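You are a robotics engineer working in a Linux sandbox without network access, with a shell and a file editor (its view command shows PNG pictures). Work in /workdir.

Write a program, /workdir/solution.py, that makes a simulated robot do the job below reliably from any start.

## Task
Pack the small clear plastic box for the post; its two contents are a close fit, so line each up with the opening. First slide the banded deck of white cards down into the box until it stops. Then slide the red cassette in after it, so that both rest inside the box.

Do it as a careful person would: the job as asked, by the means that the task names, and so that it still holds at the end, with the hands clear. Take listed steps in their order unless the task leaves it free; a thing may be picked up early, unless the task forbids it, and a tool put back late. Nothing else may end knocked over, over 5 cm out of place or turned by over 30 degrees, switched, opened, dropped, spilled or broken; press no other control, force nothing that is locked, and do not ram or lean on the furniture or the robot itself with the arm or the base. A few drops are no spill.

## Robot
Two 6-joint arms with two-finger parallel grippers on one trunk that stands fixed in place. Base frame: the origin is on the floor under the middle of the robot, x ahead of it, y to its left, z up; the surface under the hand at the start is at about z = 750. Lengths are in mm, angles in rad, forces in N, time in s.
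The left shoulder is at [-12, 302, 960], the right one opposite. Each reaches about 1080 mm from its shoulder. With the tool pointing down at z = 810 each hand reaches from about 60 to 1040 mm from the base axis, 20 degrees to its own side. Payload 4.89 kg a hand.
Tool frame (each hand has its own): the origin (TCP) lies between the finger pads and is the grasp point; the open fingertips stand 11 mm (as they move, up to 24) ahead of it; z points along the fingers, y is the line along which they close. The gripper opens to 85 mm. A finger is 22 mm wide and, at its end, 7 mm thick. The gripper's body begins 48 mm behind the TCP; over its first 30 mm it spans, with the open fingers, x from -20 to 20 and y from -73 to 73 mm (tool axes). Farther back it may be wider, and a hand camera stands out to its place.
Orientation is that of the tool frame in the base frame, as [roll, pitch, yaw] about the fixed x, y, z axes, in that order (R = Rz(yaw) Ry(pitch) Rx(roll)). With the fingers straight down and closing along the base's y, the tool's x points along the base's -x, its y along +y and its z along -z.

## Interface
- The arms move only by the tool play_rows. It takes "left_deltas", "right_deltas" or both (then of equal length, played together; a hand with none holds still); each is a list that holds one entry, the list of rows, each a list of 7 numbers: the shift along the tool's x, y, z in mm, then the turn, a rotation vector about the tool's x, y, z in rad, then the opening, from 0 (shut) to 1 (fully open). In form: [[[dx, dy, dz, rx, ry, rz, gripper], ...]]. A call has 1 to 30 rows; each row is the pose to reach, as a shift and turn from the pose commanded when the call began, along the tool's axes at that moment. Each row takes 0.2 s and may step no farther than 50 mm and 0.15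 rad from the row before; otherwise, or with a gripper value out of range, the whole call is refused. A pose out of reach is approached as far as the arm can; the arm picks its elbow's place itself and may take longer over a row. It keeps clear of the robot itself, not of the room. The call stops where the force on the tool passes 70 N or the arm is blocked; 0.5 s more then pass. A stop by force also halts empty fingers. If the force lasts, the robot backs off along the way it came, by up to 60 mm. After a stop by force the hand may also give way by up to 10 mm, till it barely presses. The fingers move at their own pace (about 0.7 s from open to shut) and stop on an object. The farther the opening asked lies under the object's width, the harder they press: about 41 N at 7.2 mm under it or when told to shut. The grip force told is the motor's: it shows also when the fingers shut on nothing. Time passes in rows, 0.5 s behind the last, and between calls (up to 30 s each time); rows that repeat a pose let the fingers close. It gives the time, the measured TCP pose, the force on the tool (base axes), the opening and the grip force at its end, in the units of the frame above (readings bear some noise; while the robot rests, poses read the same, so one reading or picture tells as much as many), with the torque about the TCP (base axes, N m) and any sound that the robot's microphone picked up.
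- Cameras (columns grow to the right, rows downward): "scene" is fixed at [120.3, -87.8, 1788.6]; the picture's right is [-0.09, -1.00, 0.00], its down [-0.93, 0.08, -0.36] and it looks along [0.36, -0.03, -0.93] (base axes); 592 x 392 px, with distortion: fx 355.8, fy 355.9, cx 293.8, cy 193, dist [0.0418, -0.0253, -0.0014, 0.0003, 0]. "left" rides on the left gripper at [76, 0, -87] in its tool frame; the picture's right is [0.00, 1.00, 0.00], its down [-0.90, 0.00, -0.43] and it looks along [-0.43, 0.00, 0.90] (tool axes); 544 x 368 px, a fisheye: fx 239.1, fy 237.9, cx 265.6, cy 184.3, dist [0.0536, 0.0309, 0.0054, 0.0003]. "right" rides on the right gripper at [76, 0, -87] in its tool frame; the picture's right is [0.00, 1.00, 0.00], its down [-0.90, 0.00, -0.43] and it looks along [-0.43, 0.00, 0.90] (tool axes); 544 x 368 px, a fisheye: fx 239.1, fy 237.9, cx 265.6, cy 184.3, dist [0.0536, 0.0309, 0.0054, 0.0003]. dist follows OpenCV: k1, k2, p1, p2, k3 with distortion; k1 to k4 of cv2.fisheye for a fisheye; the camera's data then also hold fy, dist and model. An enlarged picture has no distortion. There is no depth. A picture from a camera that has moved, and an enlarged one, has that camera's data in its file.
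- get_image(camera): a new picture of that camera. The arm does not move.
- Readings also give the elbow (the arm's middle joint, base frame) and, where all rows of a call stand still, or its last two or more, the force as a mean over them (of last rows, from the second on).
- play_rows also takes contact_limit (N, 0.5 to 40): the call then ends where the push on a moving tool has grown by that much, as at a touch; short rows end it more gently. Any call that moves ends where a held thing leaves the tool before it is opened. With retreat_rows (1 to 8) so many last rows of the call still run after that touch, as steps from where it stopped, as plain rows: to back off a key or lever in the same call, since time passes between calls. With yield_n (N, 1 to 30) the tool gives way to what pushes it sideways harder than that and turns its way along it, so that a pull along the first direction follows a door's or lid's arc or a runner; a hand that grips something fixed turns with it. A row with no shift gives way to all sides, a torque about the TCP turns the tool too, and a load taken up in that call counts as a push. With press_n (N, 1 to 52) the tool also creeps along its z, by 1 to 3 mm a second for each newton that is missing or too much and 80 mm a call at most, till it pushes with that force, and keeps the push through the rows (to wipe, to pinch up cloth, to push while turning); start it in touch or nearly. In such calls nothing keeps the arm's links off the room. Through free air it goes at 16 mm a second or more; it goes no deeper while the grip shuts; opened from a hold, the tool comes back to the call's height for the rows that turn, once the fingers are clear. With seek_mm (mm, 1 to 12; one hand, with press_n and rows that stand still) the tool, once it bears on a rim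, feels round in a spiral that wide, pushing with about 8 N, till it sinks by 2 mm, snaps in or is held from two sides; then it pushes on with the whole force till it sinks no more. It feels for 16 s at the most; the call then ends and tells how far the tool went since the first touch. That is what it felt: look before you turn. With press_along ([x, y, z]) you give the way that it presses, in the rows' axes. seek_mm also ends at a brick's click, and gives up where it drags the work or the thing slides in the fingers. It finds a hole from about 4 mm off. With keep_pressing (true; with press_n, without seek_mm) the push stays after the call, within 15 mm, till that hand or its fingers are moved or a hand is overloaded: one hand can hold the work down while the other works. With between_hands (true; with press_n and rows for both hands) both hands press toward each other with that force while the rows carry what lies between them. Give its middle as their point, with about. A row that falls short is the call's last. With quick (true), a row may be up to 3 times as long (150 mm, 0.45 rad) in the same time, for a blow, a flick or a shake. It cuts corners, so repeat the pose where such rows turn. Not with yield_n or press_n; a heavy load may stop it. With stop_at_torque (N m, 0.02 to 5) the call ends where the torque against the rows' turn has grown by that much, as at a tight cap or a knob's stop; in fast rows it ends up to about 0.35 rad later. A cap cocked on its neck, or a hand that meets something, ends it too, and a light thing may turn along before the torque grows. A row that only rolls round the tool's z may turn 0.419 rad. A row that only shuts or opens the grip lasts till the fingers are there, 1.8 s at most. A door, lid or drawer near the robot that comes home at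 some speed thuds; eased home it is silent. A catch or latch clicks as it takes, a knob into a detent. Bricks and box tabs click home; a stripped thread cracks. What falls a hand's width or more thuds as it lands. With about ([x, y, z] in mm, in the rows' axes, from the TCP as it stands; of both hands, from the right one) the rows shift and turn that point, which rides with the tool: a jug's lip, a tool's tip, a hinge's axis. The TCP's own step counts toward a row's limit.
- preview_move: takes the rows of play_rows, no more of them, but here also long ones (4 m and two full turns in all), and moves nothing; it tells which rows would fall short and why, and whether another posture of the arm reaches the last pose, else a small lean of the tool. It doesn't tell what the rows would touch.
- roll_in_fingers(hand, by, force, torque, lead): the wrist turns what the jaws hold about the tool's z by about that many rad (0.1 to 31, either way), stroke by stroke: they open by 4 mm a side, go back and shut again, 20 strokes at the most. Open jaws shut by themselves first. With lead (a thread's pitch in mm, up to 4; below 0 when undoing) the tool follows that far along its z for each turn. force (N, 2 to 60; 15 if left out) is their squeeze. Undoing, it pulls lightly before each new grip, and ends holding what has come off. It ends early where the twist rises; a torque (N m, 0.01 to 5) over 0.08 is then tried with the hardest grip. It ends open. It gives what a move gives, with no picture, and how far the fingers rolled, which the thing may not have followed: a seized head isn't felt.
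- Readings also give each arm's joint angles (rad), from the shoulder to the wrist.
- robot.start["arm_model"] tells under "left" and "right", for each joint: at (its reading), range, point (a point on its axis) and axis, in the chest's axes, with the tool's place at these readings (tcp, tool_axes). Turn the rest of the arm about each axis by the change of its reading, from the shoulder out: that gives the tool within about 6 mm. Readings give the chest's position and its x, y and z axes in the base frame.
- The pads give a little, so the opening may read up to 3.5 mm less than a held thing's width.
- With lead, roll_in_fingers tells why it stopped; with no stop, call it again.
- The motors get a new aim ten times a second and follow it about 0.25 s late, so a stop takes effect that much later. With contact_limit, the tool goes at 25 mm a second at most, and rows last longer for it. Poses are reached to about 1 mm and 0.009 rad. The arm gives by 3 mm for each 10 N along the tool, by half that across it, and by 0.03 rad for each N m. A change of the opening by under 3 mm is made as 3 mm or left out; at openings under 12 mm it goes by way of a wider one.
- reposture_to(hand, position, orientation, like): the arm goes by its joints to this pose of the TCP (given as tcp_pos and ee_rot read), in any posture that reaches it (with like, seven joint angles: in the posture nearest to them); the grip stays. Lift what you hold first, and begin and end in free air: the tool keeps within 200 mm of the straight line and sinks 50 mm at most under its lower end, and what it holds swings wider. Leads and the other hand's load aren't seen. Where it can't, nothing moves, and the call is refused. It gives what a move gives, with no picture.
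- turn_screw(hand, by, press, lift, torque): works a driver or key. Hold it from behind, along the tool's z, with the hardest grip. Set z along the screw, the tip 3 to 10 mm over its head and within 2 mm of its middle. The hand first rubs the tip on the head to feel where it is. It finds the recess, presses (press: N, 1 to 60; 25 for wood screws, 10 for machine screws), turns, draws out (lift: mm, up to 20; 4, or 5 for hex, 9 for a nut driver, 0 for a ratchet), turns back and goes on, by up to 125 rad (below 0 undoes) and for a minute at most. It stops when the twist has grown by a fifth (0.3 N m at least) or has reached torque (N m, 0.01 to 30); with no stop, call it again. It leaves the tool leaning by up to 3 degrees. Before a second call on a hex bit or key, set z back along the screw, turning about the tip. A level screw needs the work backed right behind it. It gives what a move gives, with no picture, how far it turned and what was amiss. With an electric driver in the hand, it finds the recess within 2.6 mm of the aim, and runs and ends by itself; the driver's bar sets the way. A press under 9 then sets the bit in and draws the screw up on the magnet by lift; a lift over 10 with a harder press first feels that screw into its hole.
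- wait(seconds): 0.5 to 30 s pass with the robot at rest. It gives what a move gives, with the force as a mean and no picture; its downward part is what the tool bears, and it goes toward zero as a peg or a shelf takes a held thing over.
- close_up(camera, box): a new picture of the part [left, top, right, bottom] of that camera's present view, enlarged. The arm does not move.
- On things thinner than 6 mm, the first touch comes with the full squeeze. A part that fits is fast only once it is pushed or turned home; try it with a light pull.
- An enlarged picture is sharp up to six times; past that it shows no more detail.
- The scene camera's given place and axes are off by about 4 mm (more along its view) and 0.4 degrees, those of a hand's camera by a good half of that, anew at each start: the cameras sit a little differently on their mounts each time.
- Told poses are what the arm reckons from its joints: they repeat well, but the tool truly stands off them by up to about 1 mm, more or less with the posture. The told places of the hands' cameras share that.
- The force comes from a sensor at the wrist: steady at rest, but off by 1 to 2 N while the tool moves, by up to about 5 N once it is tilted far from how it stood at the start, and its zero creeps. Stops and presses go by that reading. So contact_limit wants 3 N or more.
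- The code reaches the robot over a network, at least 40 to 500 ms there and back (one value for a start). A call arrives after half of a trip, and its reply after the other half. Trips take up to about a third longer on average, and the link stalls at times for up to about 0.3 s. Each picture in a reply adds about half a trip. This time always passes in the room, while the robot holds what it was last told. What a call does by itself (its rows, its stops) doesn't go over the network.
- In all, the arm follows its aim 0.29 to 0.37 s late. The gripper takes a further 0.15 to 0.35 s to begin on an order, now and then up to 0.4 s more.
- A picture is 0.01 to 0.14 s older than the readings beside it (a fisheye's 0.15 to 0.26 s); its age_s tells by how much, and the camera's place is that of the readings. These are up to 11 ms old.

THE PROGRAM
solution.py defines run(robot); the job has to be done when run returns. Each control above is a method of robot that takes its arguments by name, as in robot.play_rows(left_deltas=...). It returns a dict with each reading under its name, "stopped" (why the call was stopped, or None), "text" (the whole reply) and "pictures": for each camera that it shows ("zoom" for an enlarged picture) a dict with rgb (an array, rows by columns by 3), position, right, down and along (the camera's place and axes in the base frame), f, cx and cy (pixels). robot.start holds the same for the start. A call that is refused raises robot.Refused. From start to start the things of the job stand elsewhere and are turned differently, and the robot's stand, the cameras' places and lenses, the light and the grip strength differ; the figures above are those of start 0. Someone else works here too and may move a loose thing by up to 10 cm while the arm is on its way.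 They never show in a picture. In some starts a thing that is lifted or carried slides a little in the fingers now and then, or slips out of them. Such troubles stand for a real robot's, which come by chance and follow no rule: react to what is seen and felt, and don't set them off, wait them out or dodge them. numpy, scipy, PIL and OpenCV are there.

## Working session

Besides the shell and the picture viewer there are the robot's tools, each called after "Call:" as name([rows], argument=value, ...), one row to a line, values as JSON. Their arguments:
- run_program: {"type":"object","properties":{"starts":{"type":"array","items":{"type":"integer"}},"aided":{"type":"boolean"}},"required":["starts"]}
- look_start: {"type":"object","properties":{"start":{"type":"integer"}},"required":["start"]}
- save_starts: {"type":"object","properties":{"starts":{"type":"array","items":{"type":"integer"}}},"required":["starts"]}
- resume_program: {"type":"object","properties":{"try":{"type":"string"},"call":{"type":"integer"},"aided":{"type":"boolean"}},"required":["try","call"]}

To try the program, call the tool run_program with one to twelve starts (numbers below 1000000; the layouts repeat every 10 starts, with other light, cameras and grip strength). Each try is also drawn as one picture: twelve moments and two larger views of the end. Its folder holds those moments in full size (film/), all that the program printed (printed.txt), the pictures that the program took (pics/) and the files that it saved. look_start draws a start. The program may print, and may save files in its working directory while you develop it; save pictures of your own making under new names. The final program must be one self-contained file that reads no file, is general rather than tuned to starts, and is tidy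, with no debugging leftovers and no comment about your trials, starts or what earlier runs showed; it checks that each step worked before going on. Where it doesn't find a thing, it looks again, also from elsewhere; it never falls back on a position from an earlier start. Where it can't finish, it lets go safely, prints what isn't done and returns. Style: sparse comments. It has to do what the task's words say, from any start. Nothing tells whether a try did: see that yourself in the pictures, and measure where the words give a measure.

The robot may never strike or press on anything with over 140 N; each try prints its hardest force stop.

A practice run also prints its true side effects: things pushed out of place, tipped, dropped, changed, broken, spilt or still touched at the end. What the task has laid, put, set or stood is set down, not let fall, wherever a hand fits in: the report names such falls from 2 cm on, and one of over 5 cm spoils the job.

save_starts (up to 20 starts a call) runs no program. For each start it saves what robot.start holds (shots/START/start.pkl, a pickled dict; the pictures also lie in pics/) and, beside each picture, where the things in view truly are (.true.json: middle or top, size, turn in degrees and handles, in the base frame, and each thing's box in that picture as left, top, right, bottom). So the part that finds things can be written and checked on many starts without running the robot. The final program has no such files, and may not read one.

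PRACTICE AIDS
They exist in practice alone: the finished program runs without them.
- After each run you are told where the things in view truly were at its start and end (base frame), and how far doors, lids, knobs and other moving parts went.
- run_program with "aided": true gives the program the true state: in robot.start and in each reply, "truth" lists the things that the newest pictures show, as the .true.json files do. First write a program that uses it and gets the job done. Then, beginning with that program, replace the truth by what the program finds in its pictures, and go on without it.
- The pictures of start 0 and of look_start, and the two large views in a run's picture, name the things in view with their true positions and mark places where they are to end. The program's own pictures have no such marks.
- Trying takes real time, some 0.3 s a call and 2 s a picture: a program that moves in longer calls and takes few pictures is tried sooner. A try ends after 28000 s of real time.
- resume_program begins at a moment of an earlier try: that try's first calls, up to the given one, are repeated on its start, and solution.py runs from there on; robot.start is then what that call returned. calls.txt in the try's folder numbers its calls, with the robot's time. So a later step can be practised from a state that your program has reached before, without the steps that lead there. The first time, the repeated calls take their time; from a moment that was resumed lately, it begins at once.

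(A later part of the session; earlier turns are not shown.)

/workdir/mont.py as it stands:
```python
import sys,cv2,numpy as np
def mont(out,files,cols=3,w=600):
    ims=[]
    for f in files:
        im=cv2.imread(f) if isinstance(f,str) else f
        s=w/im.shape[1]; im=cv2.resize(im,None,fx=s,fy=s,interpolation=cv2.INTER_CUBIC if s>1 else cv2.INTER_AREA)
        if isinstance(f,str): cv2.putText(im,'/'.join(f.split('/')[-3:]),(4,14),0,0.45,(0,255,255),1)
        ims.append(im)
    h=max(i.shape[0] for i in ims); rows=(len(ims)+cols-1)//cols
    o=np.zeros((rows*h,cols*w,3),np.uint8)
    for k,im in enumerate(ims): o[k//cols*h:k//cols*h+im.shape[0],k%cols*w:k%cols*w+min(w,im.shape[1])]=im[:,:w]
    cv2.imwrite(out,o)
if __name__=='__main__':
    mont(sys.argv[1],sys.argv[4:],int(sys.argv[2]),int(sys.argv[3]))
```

View /workdir/pics/m.png

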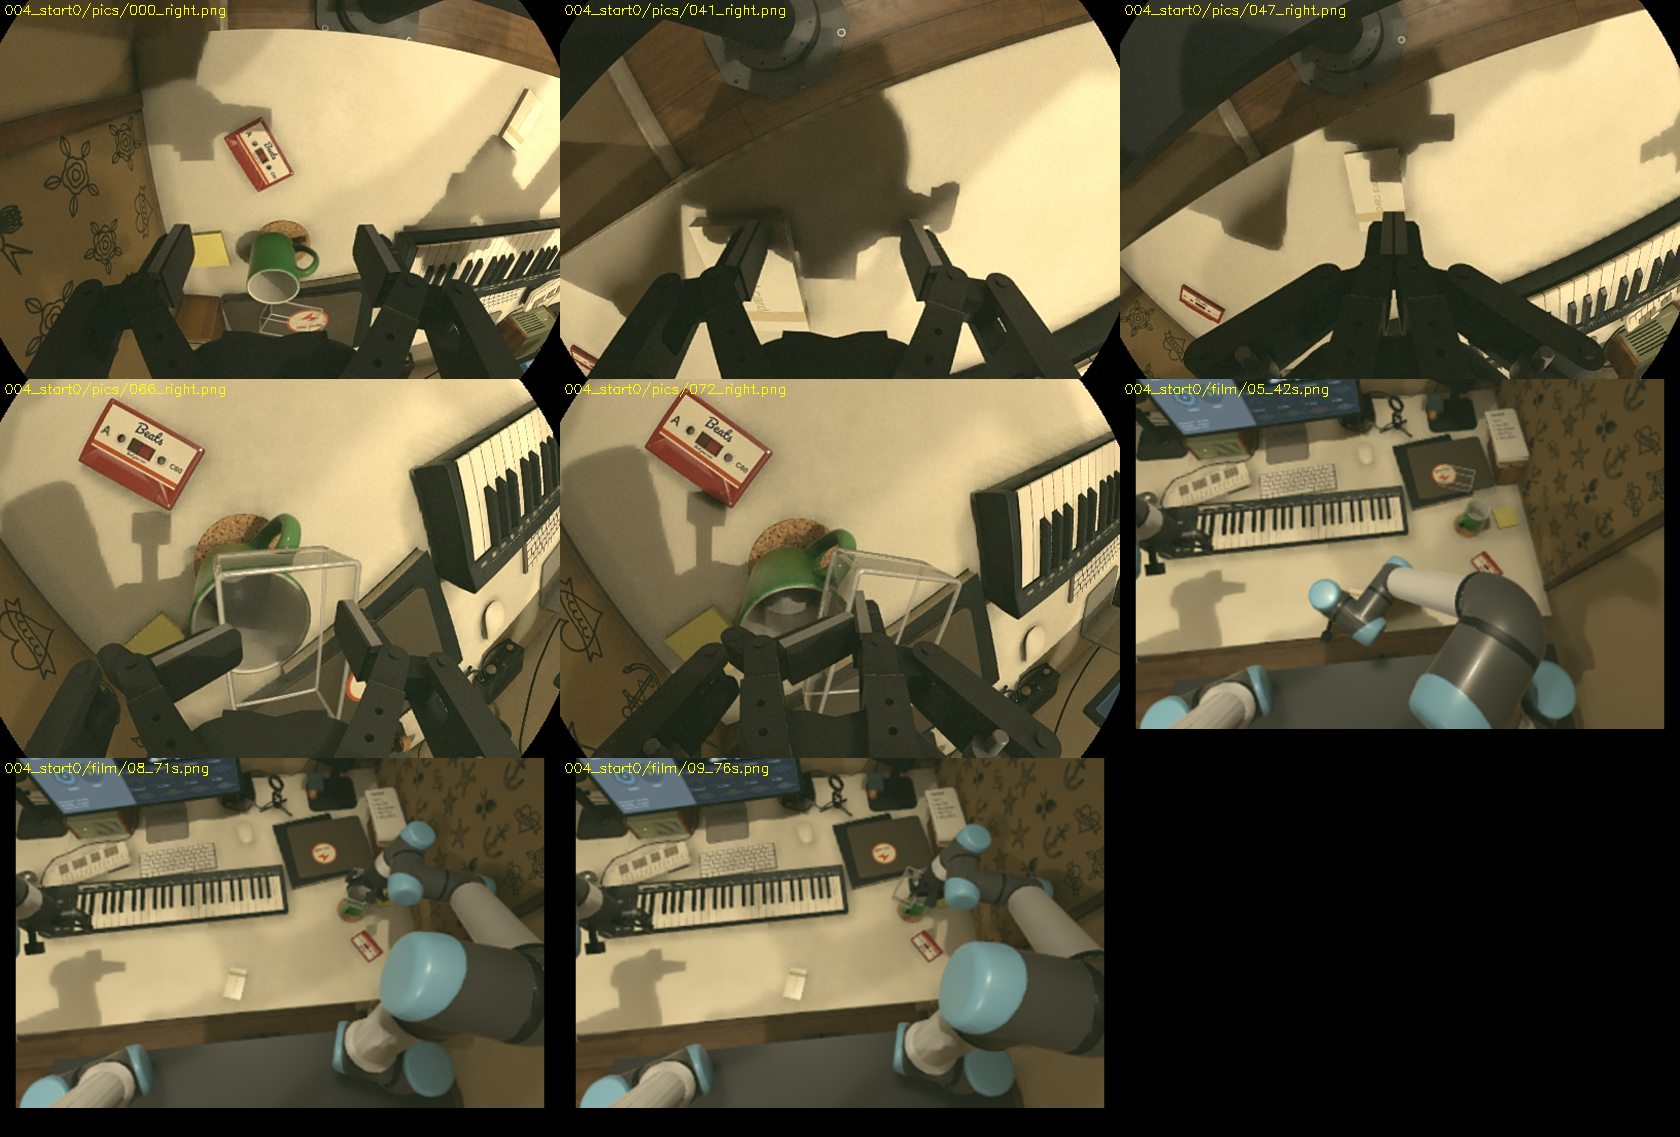

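```bash
cd /workdir; cat > lib.py <<'E'
import numpy as np, cv2
from scipy.spatial.transform import Rotation as Rot
np.set_printoptions(precision=2,suppress=True,linewidth=160)
def rmat(rpy): return Rot.from_euler('xyz', rpy).as_matrix()
def rz(a): return Rot.from_euler('z',a).as_matrix()
def ry(a): return Rot.from_euler('y',a).as_matrix()
def rx(a): return Rot.from_euler('x',a).as_matrix()
def down(yaw): return rz(yaw) @ np.diag([-1.,1,-1])
def tip(gap): return np.interp(gap,[0,26,51,60,65,73,85],[24.5,23.7,21,19.2,17.9,15.6,11.2])
class Bot:
    def __init__(s, robot):
        s.r=robot; s.last=robot.start; s.grip={'left':1.,'right':1.}
    def pose(s,h):
        return np.array(s.last[h+'_tcp_pos'],float), rmat(s.last[h+'_ee_rot'])
    def play(s,h,rows,**kw):
        s.last=s.r.play_rows(**{h+'_deltas':[[[float(x) for x in r] for r in rows]]},**kw)
        if s.last['stopped'] and 'contact_limit' not in kw: raise RuntimeError(s.last['text'])
        return s.last
    def move(s,h,p,R=None,g=None,step=40,rstep=0.12,**kw):
        for _ in range(5):
            p0,R0=s.pose(h)
            if R is None: R=R0
            if g is not None: s.grip[h]=g
            d=R0.T@(np.asarray(p,float)-p0); rv=Rot.from_matrix(R0.T@R).as_rotvec()
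            n=max(1,int(np.ceil(max(np.linalg.norm(d)/step,np.linalg.norm(rv)/rstep))))
            s.play(h,[[*(d*(i+1)/n),*(rv*(i+1)/n),s.grip[h]] for i in range(min(n,30))],**kw)
            if n<=30 or s.last['stopped']: break
        return s.last
    def settle(s,h,p,R,up=(0,0,8)):
        p0,R0=s.pose(h)
        d=R0.T@(np.asarray(p,float)-p0); rv=Rot.from_matrix(R0.T@R).as_rotvec(); u=R0.T@np.array(up)
        s.play(h,[[*(d+u*k),*rv,s.grip[h]] for k in (1,1,.75,.5,.25,0)])
        p1,R1=s.pose(h); return p1-p, Rot.from_matrix(R1@R.T).as_rotvec()*1000
def truth(r,name,key='centre'):
    for t in r['truth']:
        if t['name']==name and key in t: return t
E
cat lib.py > solution.py; cat >> solution.py <<'E'
def run(robot):
    b=Bot(robot); h='right'
    T={t['name']:t for t in robot.start['truth']}
    b.move('left',[450,400,1050])
    bx=T['clear card box']
    for name,floor,hh in(('banded card deck',784,4),('cassette',795,3)):
        t=T[name]; L,Wd,H=t['size']; s=10
        b.move(h,[*b.pose(h)[0][:2],950])
        for z in (950,850,800,800):
            y=np.radians(t['yaw']); y=(y+np.pi/2)%np.pi-np.pi/2
            R=down(y); u=-R[:,0]
            p=np.array([*t['centre'][:2],750+hh+tip(Wd)])-u*(50-s)
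            b.move(h,[*p[:2],z],R,g=(Wd+14)/85)
            t=truth(robot.get_image(camera=h),name) or t; print(z,t)
        b.move(h,p,R,step=10)
        b.move(h,p,R,g=0); r=robot.wait(seconds=0.5); print(name,r['right_finger_gap'],r['right_grip_force'],r['right_force'])
        b.move(h,p+[0,0,150],R); r=robot.wait(seconds=0.5); print(name,r['right_finger_gap'],r['right_grip_force'],r['right_force'],r['right_wrist_torque'])
        robot.get_image(camera=h)
        if r['right_finger_gap']<50: return
        low=np.array([-(100-s),0,tip(Wd)+hh])
        reach=100-s-11
        al=np.arcsin((821+1-floor)/np.hypot(reach,hh))-np.arctan2(hh,reach)
        for z in (880,860):
            C=np.array([*bx['top'][:2],0.]); A=Rot.from_euler('z',bx['yaw'],degrees=True).as_matrix()
            Ri=down(np.radians(bx['yaw']))@ry(al)
            P=lambda z:C+A@[52,0,z]-Ri@low
            b.move(h,P(z),Ri); r=robot.get_image(camera=h); bx=truth(r,'clear card box','top') or bx; print(bx,truth(r,name))
        b.move(h,P(828),Ri)
        for k in range(4): print(*b.settle(h,P(828),Ri))
        robot.close_up(camera=h,box=[116,60,416,360])
        r=b.move(h,P(floor-3),Ri,step=2,contact_limit=3); print(r['stopped'],b.pose(h)[0]-P(floor),r['right_force'])
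        robot.close_up(camera=h,box=[116,60,416,360])
        r=b.move(h,b.pose(h)[0],g=(Wd+8)/85); print([l for l in r['text'].split('\n') if not l.startswith(('left','right','chest'))]); r=robot.wait(seconds=1)
        b.move(h,b.pose(h)[0]+[0,0,50]); r=robot.close_up(camera=h,box=[116,60,416,360])
        print([t for t in r['truth'] if t['name'] in('clear card box','cassette','banded card deck')])
    b.move(h,b.pose(h)[0]+[0,0,80])
E
```

```text
(no output)
```

Call:
run_program(starts=[0], aided=true)

```text
start 0: the program crashed; ended at 23 s after 17 calls; force stops 0; side effects: none; picture: runs/005_start0/film.png
truly, at the start (base frame, mm): banded card deck middle [343.0, 55.0, 755.0], turned -24.0 degrees; clear card box top [762.0, -358.0, 784.0], turned -110.0 degrees; cassette middle [430.0, -417.0, 755.0], turned 29.0 degrees; fourth octave f key middle [626.0, -35.0, 799.0], turned to -0.0 degrees (shut 0.0, open 3.0); fourth octave g key middle [628.0, -60.0, 799.0], turned to -0.0 degrees (shut 0.0, open 3.0); fourth octave e key middle [627.0, -15.0, 799.0], turned to -0.0 degrees (shut 0.0, open 3.0); fourth octave a key middle [629.0, -86.0, 799.0], turned to -0.0 degrees (shut 0.0, open 3.0); fourth octave d key middle [628.0, 11.0, 799.0], turned to -0.0 degrees (shut 0.0, open 3.0); fourth octave f sharp key middle [660.0, -45.0, 804.0], turned to -0.0 degrees (shut 0.0, open 3.0); fourth octave d sharp key middle [659.0, -3.0, 804.0], turned to -0.0 degrees (shut 0.0, open 3.0); fourth octave g sharp key middle [661.0, -72.0, 804.0], turned to -0.0 degrees (shut 0.0, open 3.0); fourth octave b key middle [628.0, -111.0, 799.0], turned to -0.0 degrees (shut 0.0, open 3.0); fourth octave c key middle [626.0, 37.0, 799.0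], turned to -0.0 degrees (shut 0.0, open 3.0); fourth octave a sharp key middle [662.0, -100.0, 804.0], turned to -0.0 degrees (shut 0.0, open 3.0); fourth octave c sharp key middle [659.0, 26.0, 804.0], turned to -0.0 degrees (shut 0.0, open 3.0); third octave b key middle [624.0, 57.0, 799.0], turned to -0.0 degrees (shut 0.0, open 3.0)
truly, at the end (base frame, mm): banded card deck middle [459.0, -60.0, 755.0], turned -46.0 degrees; clear card box top [762.0, -358.0, 784.0], turned -110.0 degrees; cassette middle [430.0, -417.0, 755.0], turned 29.0 degrees; fourth octave a key middle [629.0, -86.0, 799.0], turned to -0.0 degrees (shut 0.0, open 3.0); fourth octave b key middle [628.0, -111.0, 799.0], turned to -0.0 degrees (shut 0.0, open 3.0); fourth octave g key middle [628.0, -60.0, 799.0], turned to -0.0 degrees (shut 0.0, open 3.0); fourth octave f key middle [626.0, -35.0, 799.0], turned to -0.0 degrees (shut 0.0, open 3.0); fifth octave c key middle [637.0, -133.0, 799.0], turned to -0.0 degrees (shut 0.0, open 3.0); fourth octave e key middle [627.0, -15.0, 799.0], turned to -0.0 degrees (shut 0.0, open 3.0); fourth octave a sharp key middle [662.0, -100.0, 804.0], turned to -0.0 degrees (shut 0.0, open 3.0); fourth octave g sharp key middle [661.0, -72.0, 804.0], turned to -0.0 degrees (shut 0.0, open 3.0); fourth octave d key middle [628.0, 11.0, 799.0], turned to -0.0 degrees (shut 0.0, open 3.0); fourth octave f sharp key middle [660.0, -45.0, 804.0], turned to -0.0 degrees (shut 0.0, open 3.0); fourth octave c key middle [626.0, 37.0, 799.0], turned to -0.0 degrees (shut 0.0, open 3.0); fourth octave d sharp key middle [659.0, -3.0, 804.0], turned to -0.0 degrees (shut 0.0, open 3.0); third octave b key middle [624.0, 57.0, 799.0], turned to -0.0 degrees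 (shut 0.0, open 3.0)
truly, parts that move: fourth octave f key turns from 0 (shut) to 3 (open) degrees: -0 at the start, -0 to -0 on the way, -0 at the end; fourth octave g key turns from 0 (shut) to 3 (open) degrees: -0 at the start, -0 to -0 on the way, -0 at the end; fourth octave e key turns from 0 (shut) to 3 (open) degrees: -0 at the start, -0 to -0 on the way, -0 at the end; fourth octave a key turns from 0 (shut) to 3 (open) degrees: -0 at the start, -0 to -0 on the way, -0 at the end; fourth octave d key turns from 0 (shut) to 3 (open) degrees: -0 at the start, -0 to -0 on the way, -0 at the end; fourth octave f sharp key turns from 0 (shut) to 3 (open) degrees: -0 at the start, -0 to -0 on the way, -0 at the end; fourth octave d sharp key turns from 0 (shut) to 3 (open) degrees: -0 at the start, -0 to -0 on the way, -0 at the end; fourth octave g sharp key turns from 0 (shut) to 3 (open) degrees: -0 at the start, -0 to -0 on the way, -0 at the end
950 {'name': 'banded card deck', 'centre': [343.0, 55.0, 755.0], 'size': [100.0, 58.0, 11.0], 'yaw': -24.0, 'tilt': 0, 'foot_top_z': [750.0, 761.0]}
850 {'name': 'banded card deck', 'centre': [343.0, 55.0, 755.0], 'size': [100.0, 58.0, 11.0], 'yaw': -24.0, 'tilt': 0, 'foot_top_z': [750.0, 761.0]}
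800 {'name': 'banded card deck', 'centre': [343.0, 55.0, 755.0], 'size': [100.0, 58.0, 11.0], 'yaw': -24.0, 'tilt': 0, 'foot_top_z': [750.0, 761.0]}
800 {'name': 'banded card deck', 'centre': [343.0, 55.0, 755.0], 'size': [100.0, 58.0, 11.0], 'yaw': -24.0, 'tilt': 0, 'foot_top_z': [750.0, 761.0]}
banded card deck 58.0 40.1 [0.4, -0.6, 0.2]
banded card deck 58.0 40.5 [0.3, -0.2, -0.9] [0.05, 0.06, -0.02]
Traceback (most recent call last):
  File "solution.py", line 63, in run
    b.move(h,P(z),Ri); r=robot.get_image(camera=h); bx=truth(r,'clear card box','top') or bx; print(bx,truth(r,name))
    ~~~~~~^^^^^^^^^^^
  File "solution.py", line 26, in move
    s.play(h,[[*(d*(i+1)/n),*(rv*(i+1)/n),s.grip[h]] for i in range(min(n,30))],**kw)
    ~~~~~~^^^^^^^^^^^^^^^^^^^^^^^^^^^^^^^^^^^^^^^^^^^^^^^^^^^^^^^^^^^^^^^^^^^^^^^^^^^
  File "solution.py", line 17, in play
    if s.last['stopped'] and 'contact_limit' not in kw: raise RuntimeError(s.last['text'])
                                                        ^^^^^^^^^^^^^^^^^^^^^^^^^^^^^^^^^^
RuntimeError: time_s: 22.7
left_tcp_pos: [449.4, 400.0, 1050.1]
left_ee_rot: [3.141, 0.0, 3.142]
left_force: [-0.2, 0.5, 0.3]
left_wrist_torque: [-0.07, 0.0, 0.01]
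left_finger_gap: 85.2
left_grip_force: 0.0
left_joint angles: [-0.3, -0.281, 0.0, 2.047, 1.765, 1.571, -0.298]
left_elbow: [-51.1, 377.8, 1367.8]
right_tcp_pos: [488.6, -90.6, 931.5]
right_ee_rot: [3.054, -0.176, 2.15]
right_force: [0.0, -0.3, 0.0]
right_wrist_torque: [0.05, 0.01, -0.01]
right_finger_gap: 0.0
right_grip_force: 18.9
right_joint angles: [0.314, 0.171, 0.0, 1.977, 2.187, 1.377, 1.318]
right_elbow: [125.8, -391.0, 1379.0]
right joints allow a turn about the tool's z of: [1.745, -4.363]
chest position: [-0.2, 0.1, 960.1]
chest axes: [[1.0, 0.0, 0.0001], [0.0, 1.0, -0.0001], [-0.0001, 0.0001, 1.0]]
heard: thud
stopped in row 7 (right hand): the held thing left the tool; the commanded pose is now the measured one
```

Call:
run_program(starts=[10,3], aided=true)

```text
start 10: the program crashed; ended at 44 s after 31 calls; force stops 0; side effects: none; picture: runs/006_start10/film.png
truly, at the start (base frame, mm): banded card deck middle [343.0, 55.0, 755.0], turned -24.0 degrees; clear card box top [762.0, -358.0, 784.0], turned -110.0 degrees; cassette middle [430.0, -417.0, 755.0], turned 29.0 degrees; fourth octave c key middle [626.0, 37.0, 799.0], turned to -0.0 degrees (shut 0.0, open 3.0); third octave b key middle [624.0, 57.0, 799.0], turned to -0.0 degrees (shut 0.0, open 3.0); fourth octave d key middle [628.0, 11.0, 799.0], turned to -0.0 degrees (shut 0.0, open 3.0); fourth octave e key middle [627.0, -15.0, 799.0], turned to -0.0 degrees (shut 0.0, open 3.0); fourth octave c sharp key middle [659.0, 26.0, 804.0], turned to -0.0 degrees (shut 0.0, open 3.0); third octave a key middle [625.0, 82.0, 799.0], turned to -0.0 degrees (shut 0.0, open 3.0); fourth octave d sharp key middle [659.0, -3.0, 804.0], turned to -0.0 degrees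 (shut 0.0, open 3.0); third octave a sharp key middle [658.0, 68.0, 804.0], turned to -0.0 degrees (shut 0.0, open 3.0); fourth octave f key middle [626.0, -35.0, 799.0], turned to -0.0 degrees (shut 0.0, open 3.0); third octave g key middle [625.0, 108.0, 799.0], turned to -0.0 degrees (shut 0.0, open 3.0); third octave g sharp key middle [657.0, 96.0, 804.0], turned to -0.0 degrees (shut 0.0, open 3.0); fourth octave g key middle [628.0, -60.0, 799.0], turned to -0.0 degrees (shut 0.0, open 3.0); fourth octave f sharp key middle [660.0, -45.0, 804.0], turned to -0.0 degrees (shut 0.0, open 3.0)
truly, at the end (base frame, mm): banded card deck middle [760.0, -364.0, 791.0], turned -111.0 degrees; clear card box top [761.0, -360.0, 784.0], turned -110.0 degrees; cassette middle [430.0, -417.0, 755.0], turned 29.0 degrees; clear card box middle [761.0, -360.0, 801.0], turned -110.0 degrees; laptop lid middle [830.0, -347.0, 779.0], turned to -0.0 degrees (shut 0.0, open 110.0); laptop middle [830.0, -347.0, 773.0], turned -83.0 degrees; notebook cover middle [831.0, -280.0, 769.0], turned to -0.0 degrees (shut 0.0, open 178.0); spiral notebook middle [834.0, -279.0, 759.0], turned -80.0 degrees; mug middle [595.0, -380.0, 803.0], turned 110.0 degrees; coaster middle [595.0, -380.0, 753.0], turned -90.0 degrees; booklet middle [850.0, -541.0, 864.0], turned -90.0 degrees; booklet middle [850.0, -541.0, 873.0], turned -89.0 degrees; booklet middle [854.0, -541.0, 869.0], turned -92.0 degrees; booklet middle [860.0, -541.0, 878.0], turned -91.0 degrees; set list sheet middle [874.0, -537.0, 885.0], its own corners [[766.0, -490.0, 884.0], [772.0, -595.0, 885.0], [982.0, -584.0, 884.0], [976.0, -479.0, 885.0]], 100% lying open; booklet middle [872.0, -541.0, 882.0], turned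 -88.0 degrees
truly, parts that move: fourth octave c key turns from 0 (shut) to 3 (open) degrees: -0 at the start, -0 to -0 on the way, -0 at the end; third octave b key turns from 0 (shut) to 3 (open) degrees: -0 at the start, -0 to -0 on the way, -0 at the end; fourth octave d key turns from 0 (shut) to 3 (open) degrees: -0 at the start, -0 to -0 on the way, -0 at the end; fourth octave e key turns from 0 (shut) to 3 (open) degrees: -0 at the start, -0 to -0 on the way, -0 at the end; fourth octave c sharp key turns from 0 (shut) to 3 (open) degrees: -0 at the start, -0 to -0 on the way, -0 at the end; third octave a key turns from 0 (shut) to 3 (open) degrees: -0 at the start, -0 to -0 on the way, -0 at the end; fourth octave d sharp key turns from 0 (shut) to 3 (open) degrees: -0 at the start, -0 to -0 on the way, -0 at the end; third octave a sharp key turns from 0 (shut) to 3 (open) degrees: -0 at the start, -0 to -0 on the way, -0 at the end
0], 'size': [110.0, 62.0], 'yaw': -110.0} {'name': 'banded card deck', 'centre': [759.0, -366.0, 887.0], 'size': [100.0, 58.0, 11.0], 'yaw': -110.0, 'tilt': 26, 'foot_top_z': [860.0, 913.0]}
[-0.31  0.49  1.17] [ 0.9  -1.85  1.57]
[0.09 0.39 1.37] [ 0.29 -3.54  1.7 ]
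[ 0.39 -0.21 -0.73] [-2.55  0.37 -4.99]
[-0.71 -0.01 -0.13] [-1.58  5.94  0.7 ]
stopped in row 24 (right hand): the force on the tool changed by as much as was asked; the commanded pose now lies on the row's line, as far along as the tool got [-0.11 -0.41  1.07] [-0.6, 1.1, -0.4]
['time_s: 41.2', 'the right forearm leant on something, up to 20 N', 'hardest press of base, trunk or arm so far: 35 N']
Traceback (most recent call last):
  File "solution.py", line 70, in run
    b.move(h,b.pose(h)[0]+[0,0,50]); r=robot.close_up(camera=h,box=[116,60,416,360])
    ~~~~~~^^^^^^^^^^^^^^^^^^^^^^^^^
  File "solution.py", line 26, in move
    s.play(h,[[*(d*(i+1)/n),*(rv*(i+1)/n),s.grip[h]] for i in range(min(n,30))],**kw)
    ~~~~~~^^^^^^^^^^^^^^^^^^^^^^^^^^^^^^^^^^^^^^^^^^^^^^^^^^^^^^^^^^^^^^^^^^^^^^^^^^^
  File "solution.py", line 17, in play
    if s.last['stopped'] and 'contact_limit' not in kw: raise RuntimeError(s.last['text'])
                                                        ^^^^^^^^^^^^^^^^^^^^^^^^^^^^^^^^^^
RuntimeError: time_s: 44.0
left_tcp_pos: [450.0, 400.0, 1049.6]
left_ee_rot: [3.141, 0.002, 3.14]
left_force: [0.0, -0.1, -0.3]
left_wrist_torque: [0.02, 0.01, 0.0]
left_finger_gap: 85.1
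left_grip_force: 0.0
left_joint angles: [-0.298, -0.281, 0.0, 2.049, 1.77, 1.571, -0.3]
left_elbow: [-51.1, 379.0, 1368.0]
right_tcp_pos: [768.2, -341.1, 855.3]
right_ee_rot: [-3.14, -0.445, 1.222]
right_force: [0.0, 1.5, -0.1]
right_wrist_torque: [-0.17, -0.01, -0.03]
right_finger_gap: 67.0
right_grip_force: 0.0
right_joint angles: [-0.229, 0.623, 0.0, 1.597, 2.274, 1.129, 1.702]
right_elbow: [303.0, -469.0, 1305.0]
right joints allow a turn about the tool's z of: [1.222, -4.712]
the right forearm leant on something, up to 40 N
chest position: [0.0, 0.2, 960.1]
chest axes: [[1.0, 0.0, 0.0], [0.0, 1.0, -0.0002], [0.0, 0.0002, 1.0]]
hardest press of base, trunk or arm so far: 35 N
stops so far: 1
stopped in row 2 (right hand): the arm was blocked; the commanded pose is now the measured one

start 3: the program crashed; ended at 21 s after 14 calls; force stops 0; side effects: none; picture: runs/006_start3/film.png
truly, at the start (base frame, mm): banded card deck middle [340.0, -46.0, 755.0], turned 58.0 degrees; clear card box top [762.0, -358.0, 784.0], turned -110.0 degrees; cassette middle [489.0, -179.0, 755.0], turned -112.0 degrees; fourth octave d key middle [628.0, 11.0, 799.0], turned to -0.0 degrees (shut 0.0, open 3.0); fourth octave e key middle [627.0, -15.0, 799.0], turned to -0.0 degrees (shut 0.0, open 3.0); fourth octave c key middle [626.0, 37.0, 799.0], turned to -0.0 degrees (shut 0.0, open 3.0); fourth octave f key middle [626.0, -35.0, 799.0], turned to -0.0 degrees (shut 0.0, open 3.0); third octave b key middle [624.0, 57.0, 799.0], turned to -0.0 degrees (shut 0.0, open 3.0); fourth octave d sharp key middle [659.0, -3.0, 804.0], turned to -0.0 degrees (shut 0.0, open 3.0); fourth octave c sharp key middle [659.0, 26.0, 804.0], turned to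 -0.0 degrees (shut 0.0, open 3.0); fourth octave g key middle [628.0, -60.0, 799.0], turned to -0.0 degrees (shut 0.0, open 3.0); third octave a key middle [625.0, 82.0, 799.0], turned to -0.0 degrees (shut 0.0, open 3.0); fourth octave f sharp key middle [660.0, -45.0, 804.0], turned to -0.0 degrees (shut 0.0, open 3.0); third octave a sharp key middle [658.0, 68.0, 804.0], turned to -0.0 degrees (shut 0.0, open 3.0); fourth octave a key middle [629.0, -86.0, 799.0], turned to -0.0 degrees (shut 0.0, open 3.0); third octave g key middle [625.0, 108.0, 799.0], turned to -0.0 degrees (shut 0.0, open 3.0)
truly, at the end (base frame, mm): banded card deck middle [338.0, -68.0, 755.0], turned 53.0 degrees; clear card box top [762.0, -358.0, 784.0], turned -110.0 degrees; cassette middle [489.0, -179.0, 755.0], turned -112.0 degrees; first octave b key middle [617.0, 392.0, 799.0], turned to -0.0 degrees (shut 0.0, open 3.0); first octave a key middle [618.0, 417.0, 799.0], turned to -0.0 degrees (shut 0.0, open 3.0); second octave c key middle [619.0, 373.0, 799.0], turned to -0.0 degrees (shut 0.0, open 3.0); first octave g key middle [618.0, 443.0, 799.0], turned to -0.0 degrees (shut 0.0, open 3.0); second octave d key middle [621.0, 347.0, 799.0], turned to -0.0 degrees (shut 0.0, open 3.0); first octave f key middle [616.0, 469.0, 799.0], turned to -0.0 degrees (shut 0.0, open 3.0); second octave e key middle [620.0, 320.0, 799.0], turned to -0.0 degrees (shut 0.0, open 3.0); first octave e key middle [617.0, 488.0, 799.0], turned to -0.0 degrees (shut 0.0, open 3.0); first octave a sharp key middle [651.0, 404.0, 804.0], turned to -0.0 degrees (shut 0.0, open 3.0); second octave f key middle [619.0, 301.0, 799.0], turned to -0.0 degrees (shut 0.0, open 3.0); first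 octave g sharp key middle [650.0, 431.0, 804.0], turned to -0.0 degrees (shut 0.0, open 3.0); second octave c sharp key middle [652.0, 362.0, 804.0], turned to -0.0 degrees (shut 0.0, open 3.0); first octave f sharp key middle [650.0, 459.0, 804.0], turned to -0.0 degrees (shut 0.0, open 3.0)
truly, parts that move: fourth octave d key turns from 0 (shut) to 3 (open) degrees: -0 at the start, -0 to -0 on the way, -0 at the end; fourth octave e key turns from 0 (shut) to 3 (open) degrees: -0 at the start, -0 to -0 on the way, -0 at the end; fourth octave c key turns from 0 (shut) to 3 (open) degrees: -0 at the start, -0 to -0 on the way, -0 at the end; fourth octave f key turns from 0 (shut) to 3 (open) degrees: -0 at the start, -0 to -0 on the way, -0 at the end; third octave b key turns from 0 (shut) to 3 (open) degrees: -0 at the start, -0 to -0 on the way, -0 at the end; fourth octave d sharp key turns from 0 (shut) to 3 (open) degrees: -0 at the start, -0 to -0 on the way, -0 at the end; fourth octave c sharp key turns from 0 (shut) to 3 (open) degrees: -0 at the start, -0 to -0 on the way, -0 at the end; fourth octave g key turns from 0 (shut) to 3 (open) degrees: -0 at the start, -0 to -0 on the way, -0 at the end
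950 {'name': 'banded card deck', 'centre': [340.0, -46.0, 755.0], 'size': [100.0, 58.0, 11.0], 'yaw': 58.0, 'tilt': 0, 'foot_top_z': [750.0, 761.0]}
850 {'name': 'banded card deck', 'centre': [340.0, -46.0, 755.0], 'size': [100.0, 58.0, 11.0], 'yaw': 58.0, 'tilt': 0, 'foot_top_z': [750.0, 761.0]}
800 {'name': 'banded card deck', 'centre': [340.0, -46.0, 755.0], 'size': [100.0, 58.0, 11.0], 'yaw': 58.0, 'tilt': 0, 'foot_top_z': [750.0, 761.0]}
800 {'name': 'banded card deck', 'centre': [340.0, -46.0, 755.0], 'size': [100.0, 58.0, 11.0], 'yaw': 58.0, 'tilt': 0, 'foot_top_z': [750.0, 761.0]}
banded card deck 58.0 40.6 [-0.1, -0.5, 3.0]
Traceback (most recent call last):
  File "solution.py", line 53, in run
    b.move(h,p+[0,0,150],R); r=robot.wait(seconds=0.5); print(name,r['right_finger_gap'],r['right_grip_force'],r['right_force'],r['right_wrist_torque'])
    ~~~~~~^^^^^^^^^^^^^^^^^
  File "solution.py", line 26, in move
    s.play(h,[[*(d*(i+1)/n),*(rv*(i+1)/n),s.grip[h]] for i in range(min(n,30))],**kw)
    ~~~~~~^^^^^^^^^^^^^^^^^^^^^^^^^^^^^^^^^^^^^^^^^^^^^^^^^^^^^^^^^^^^^^^^^^^^^^^^^^^
  File "solution.py", line 17, in play
    if s.last['stopped'] and 'contact_limit' not in kw: raise RuntimeError(s.last['text'])
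                                                        ^^^^^^^^^^^^^^^^^^^^^^^^^^^^^^^^^^
RuntimeError: time_s: 21.0
left_tcp_pos: [449.6, 399.5, 1050.8]
left_ee_rot: [3.141, 0.0, -3.142]
left_force: [0.7, -0.4, -0.5]
left_wrist_torque: [0.07, 0.12, 0.0]
left_finger_gap: 85.1
left_grip_force: 0.0
left_joint angles: [-0.298, -0.283, 0.0, 2.047, 1.765, 1.571, -0.298]
left_elbow: [-50.9, 378.0, 1368.0]
right_tcp_pos: [318.1, -80.3, 922.8]
right_ee_rot: [-3.14, 0.005, -2.131]
right_force: [-0.3, -0.5, -1.1]
right_wrist_torque: [0.05, -0.03, 0.01]
right_finger_gap: 7.6
right_grip_force: 0.7
right_joint angles: [0.602, -0.049, 0.0, 2.215, 2.173, 1.571, -0.408]
right_elbow: [39.0, -425.9, 1385.0]
right joints allow a turn about the tool's z of: [3.316, -2.618]
chest position: [-0.0, -0.0, 959.9]
chest axes: [[1.0, -0.0001, -0.0001], [0.0001, 1.0, 0.0], [0.0001, 0.0, 1.0]]
stopped in row 4 (right hand): the held thing left the tool; the commanded pose is now the measured one
```

```bash
cd /workdir; ls runs/006_start10/pics | grep png | tr '\n' ' '; cut -c1-250 runs/006_start10/printed.txt | sed -n 5,9p; P=runs/006_start10; python3 mont.py pics/m.png 3 600 $(ls $P/pics/*_right.png | tail -3) $P/pics/*zoom.png $P/film/11*
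```

```text
000_left.png 000_right.png 000_scene.png 005_right.png 007_right.png 009_right.png 011_right.png 019_right.png 021_right.png 024_right.png 031_zoom.png 034_zoom.png banded card deck 58.1 42.1 [0.4, 0.5, -0.3]
banded card deck 58.1 42.2 [0.9, 0.1, -0.6] [-0.01, 0.16, -0.01]
{'name': 'clear card box', 'top': [762.0, -358.0, 784.0], 'size': [110.0, 62.0], 'yaw': -110.0} {'name': 'banded card deck', 'centre': [760.0, -365.0, 906.0], 'size': [100.0, 58.0, 11.0], 'yaw': -110.0, 'tilt': 26, 'foot_top_z': [879.0, 933.0]}
{'name': 'clear card box', 'top': [762.0, -358.0, 784.0], 'size': [110.0, 62.0], 'yaw': -110.0} {'name': 'banded card deck', 'centre': [759.0, -366.0, 887.0], 'size': [100.0, 58.0, 11.0], 'yaw': -110.0, 'tilt': 26, 'foot_top_z': [860.0, 913.0]}
[-0.31  0.49  1.17] [ 0.9  -1.85  1.57]
```

View /workdir/pics/m.png

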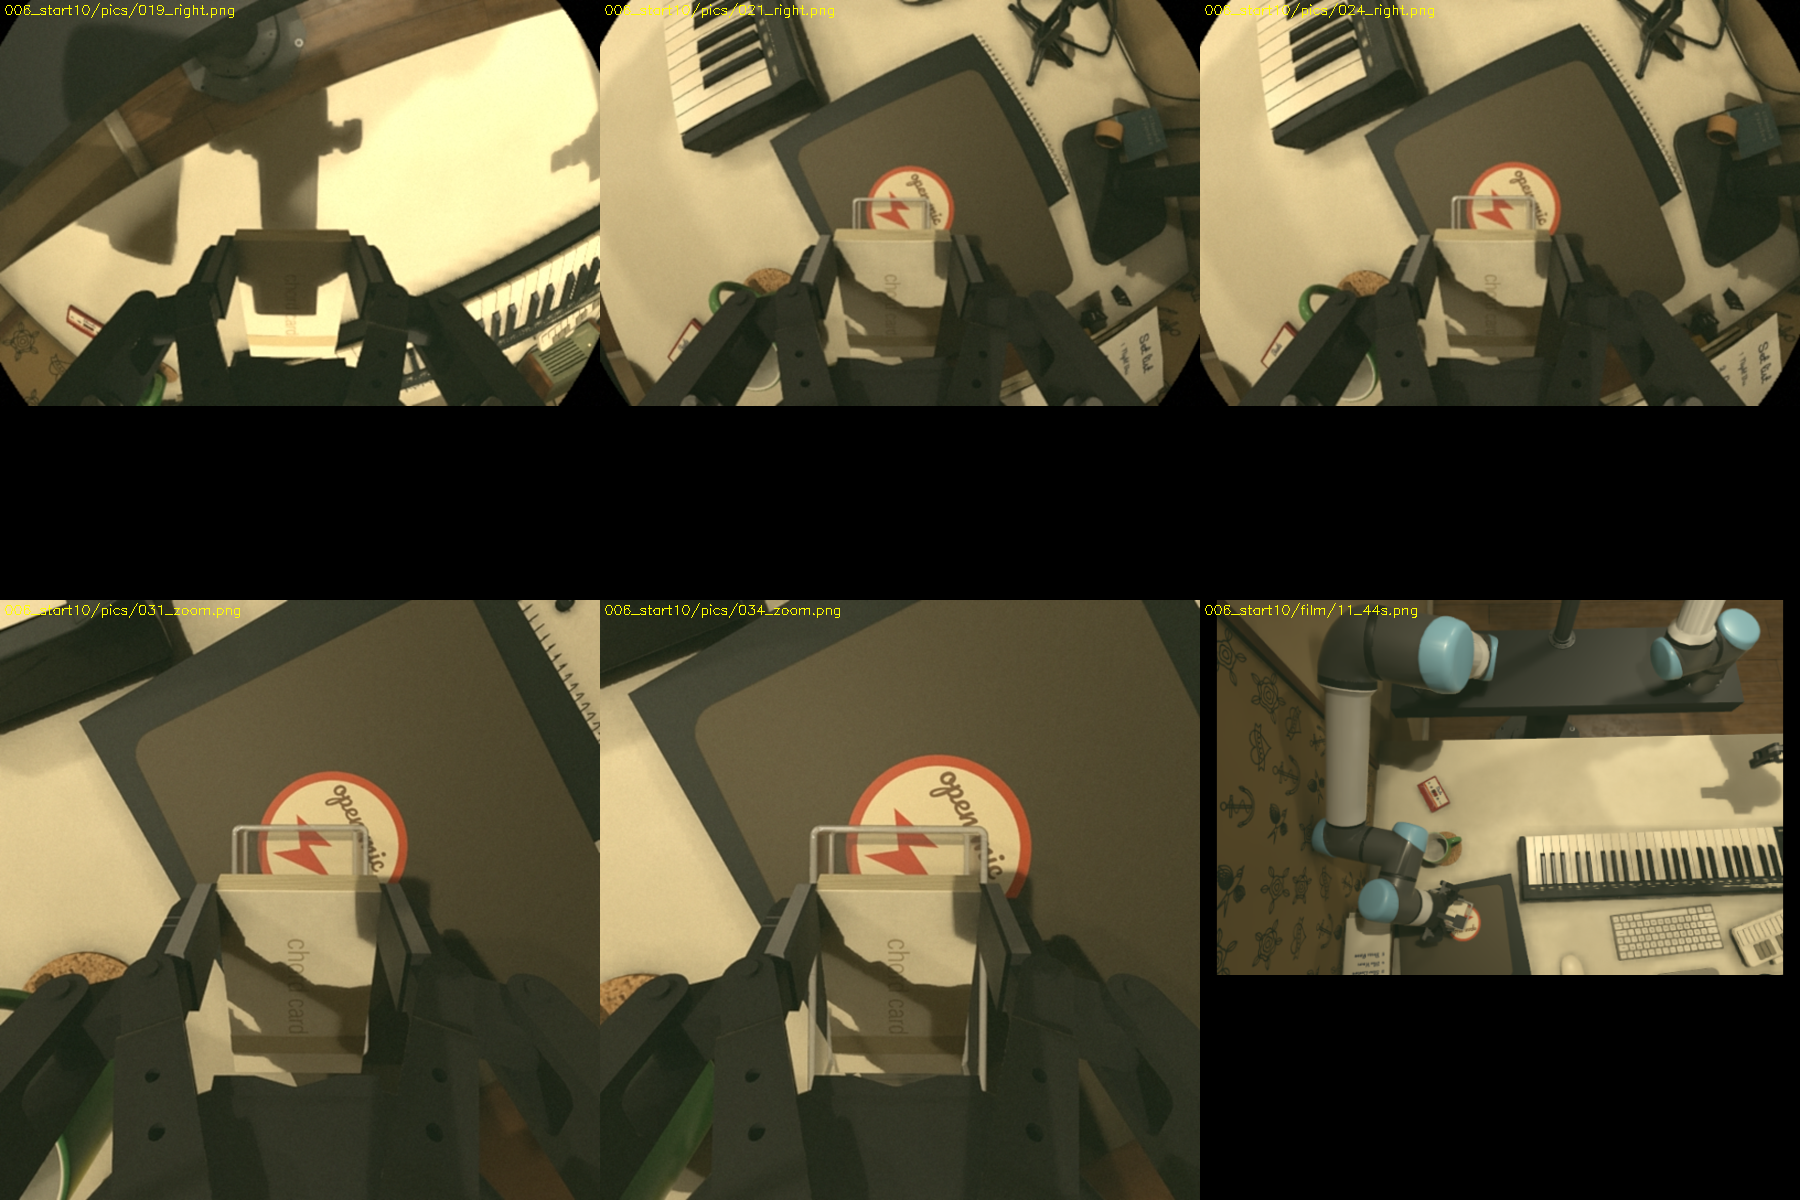

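```bash
cd /workdir; cat lib.py > solution.py; cat >> solution.py <<'E'
def run(robot):
    b=Bot(robot); h='right'
    T={t['name']:t for t in robot.start['truth']}
    b.move('left',[450,400,1050])
    log=open('log.txt','w')
    def see(name,t): return truth(robot.get_image(camera=h),name) or t
    for name,s,hh in[(n,s,hh) for s,hh in((10,3),(50,1.5),(10,3)) for n in('banded card deck','cassette')]:
        t=T[name]; L,Wd,H=t['size']
        b.move(h,[*b.pose(h)[0][:2],950])
        for z in (950,800):
            y=np.radians(t['yaw']); y=(y+np.pi/2)%np.pi-np.pi/2
            R=down(y); u=-R[:,0]
            p=np.array([*t['centre'][:2],750+hh+tip(Wd)])-u*(50-s)
            b.move(h,[*p[:2],z],R,g=(Wd+14)/85)
            t=see(name,t)
        y=np.radians(t['yaw']); y=(y+np.pi/2)%np.pi-np.pi/2
        R=down(y); u=-R[:,0]
        p=np.array([*t['centre'][:2],750+hh+tip(Wd)])-u*(50-s)
        b.move(h,[*p[:2],800],R); b.move(h,p,R,step=10)
        b.move(h,p,R,g=0); r=robot.wait(seconds=0.5); print(name,s,r['right_finger_gap'],r['right_grip_force'],r['time_s'],file=log)
        try:
            for d in ([0,0,120],[60,40,120],[0,0,120],[0,0,10]):
                b.move(h,p+d,R); t=see(name,t); q,Q=b.pose(h)
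                print('    ',b.last['time_s'],Q.T@(t['centre']-q),t['tilt'],b.last['right_finger_gap'],b.last['right_grip_force'],file=log)
            b.move(h,p+[0,0,-2],R,step=2,contact_limit=4); b.move(h,b.pose(h)[0],g=1)
        except RuntimeError as e:
            print('    LOST',str(e).split('\n')[0],str(e).split('\n')[-1],b.pose(h)[0]-p,file=log)
            b.move(h,[*p[:2],950],R,g=1); print('    ',see(name,None),file=log)
        b.move(h,[*p[:2],950],R,g=1); T[name]=see(name,t)
    log.close()
E
```

```text
(no output)
```

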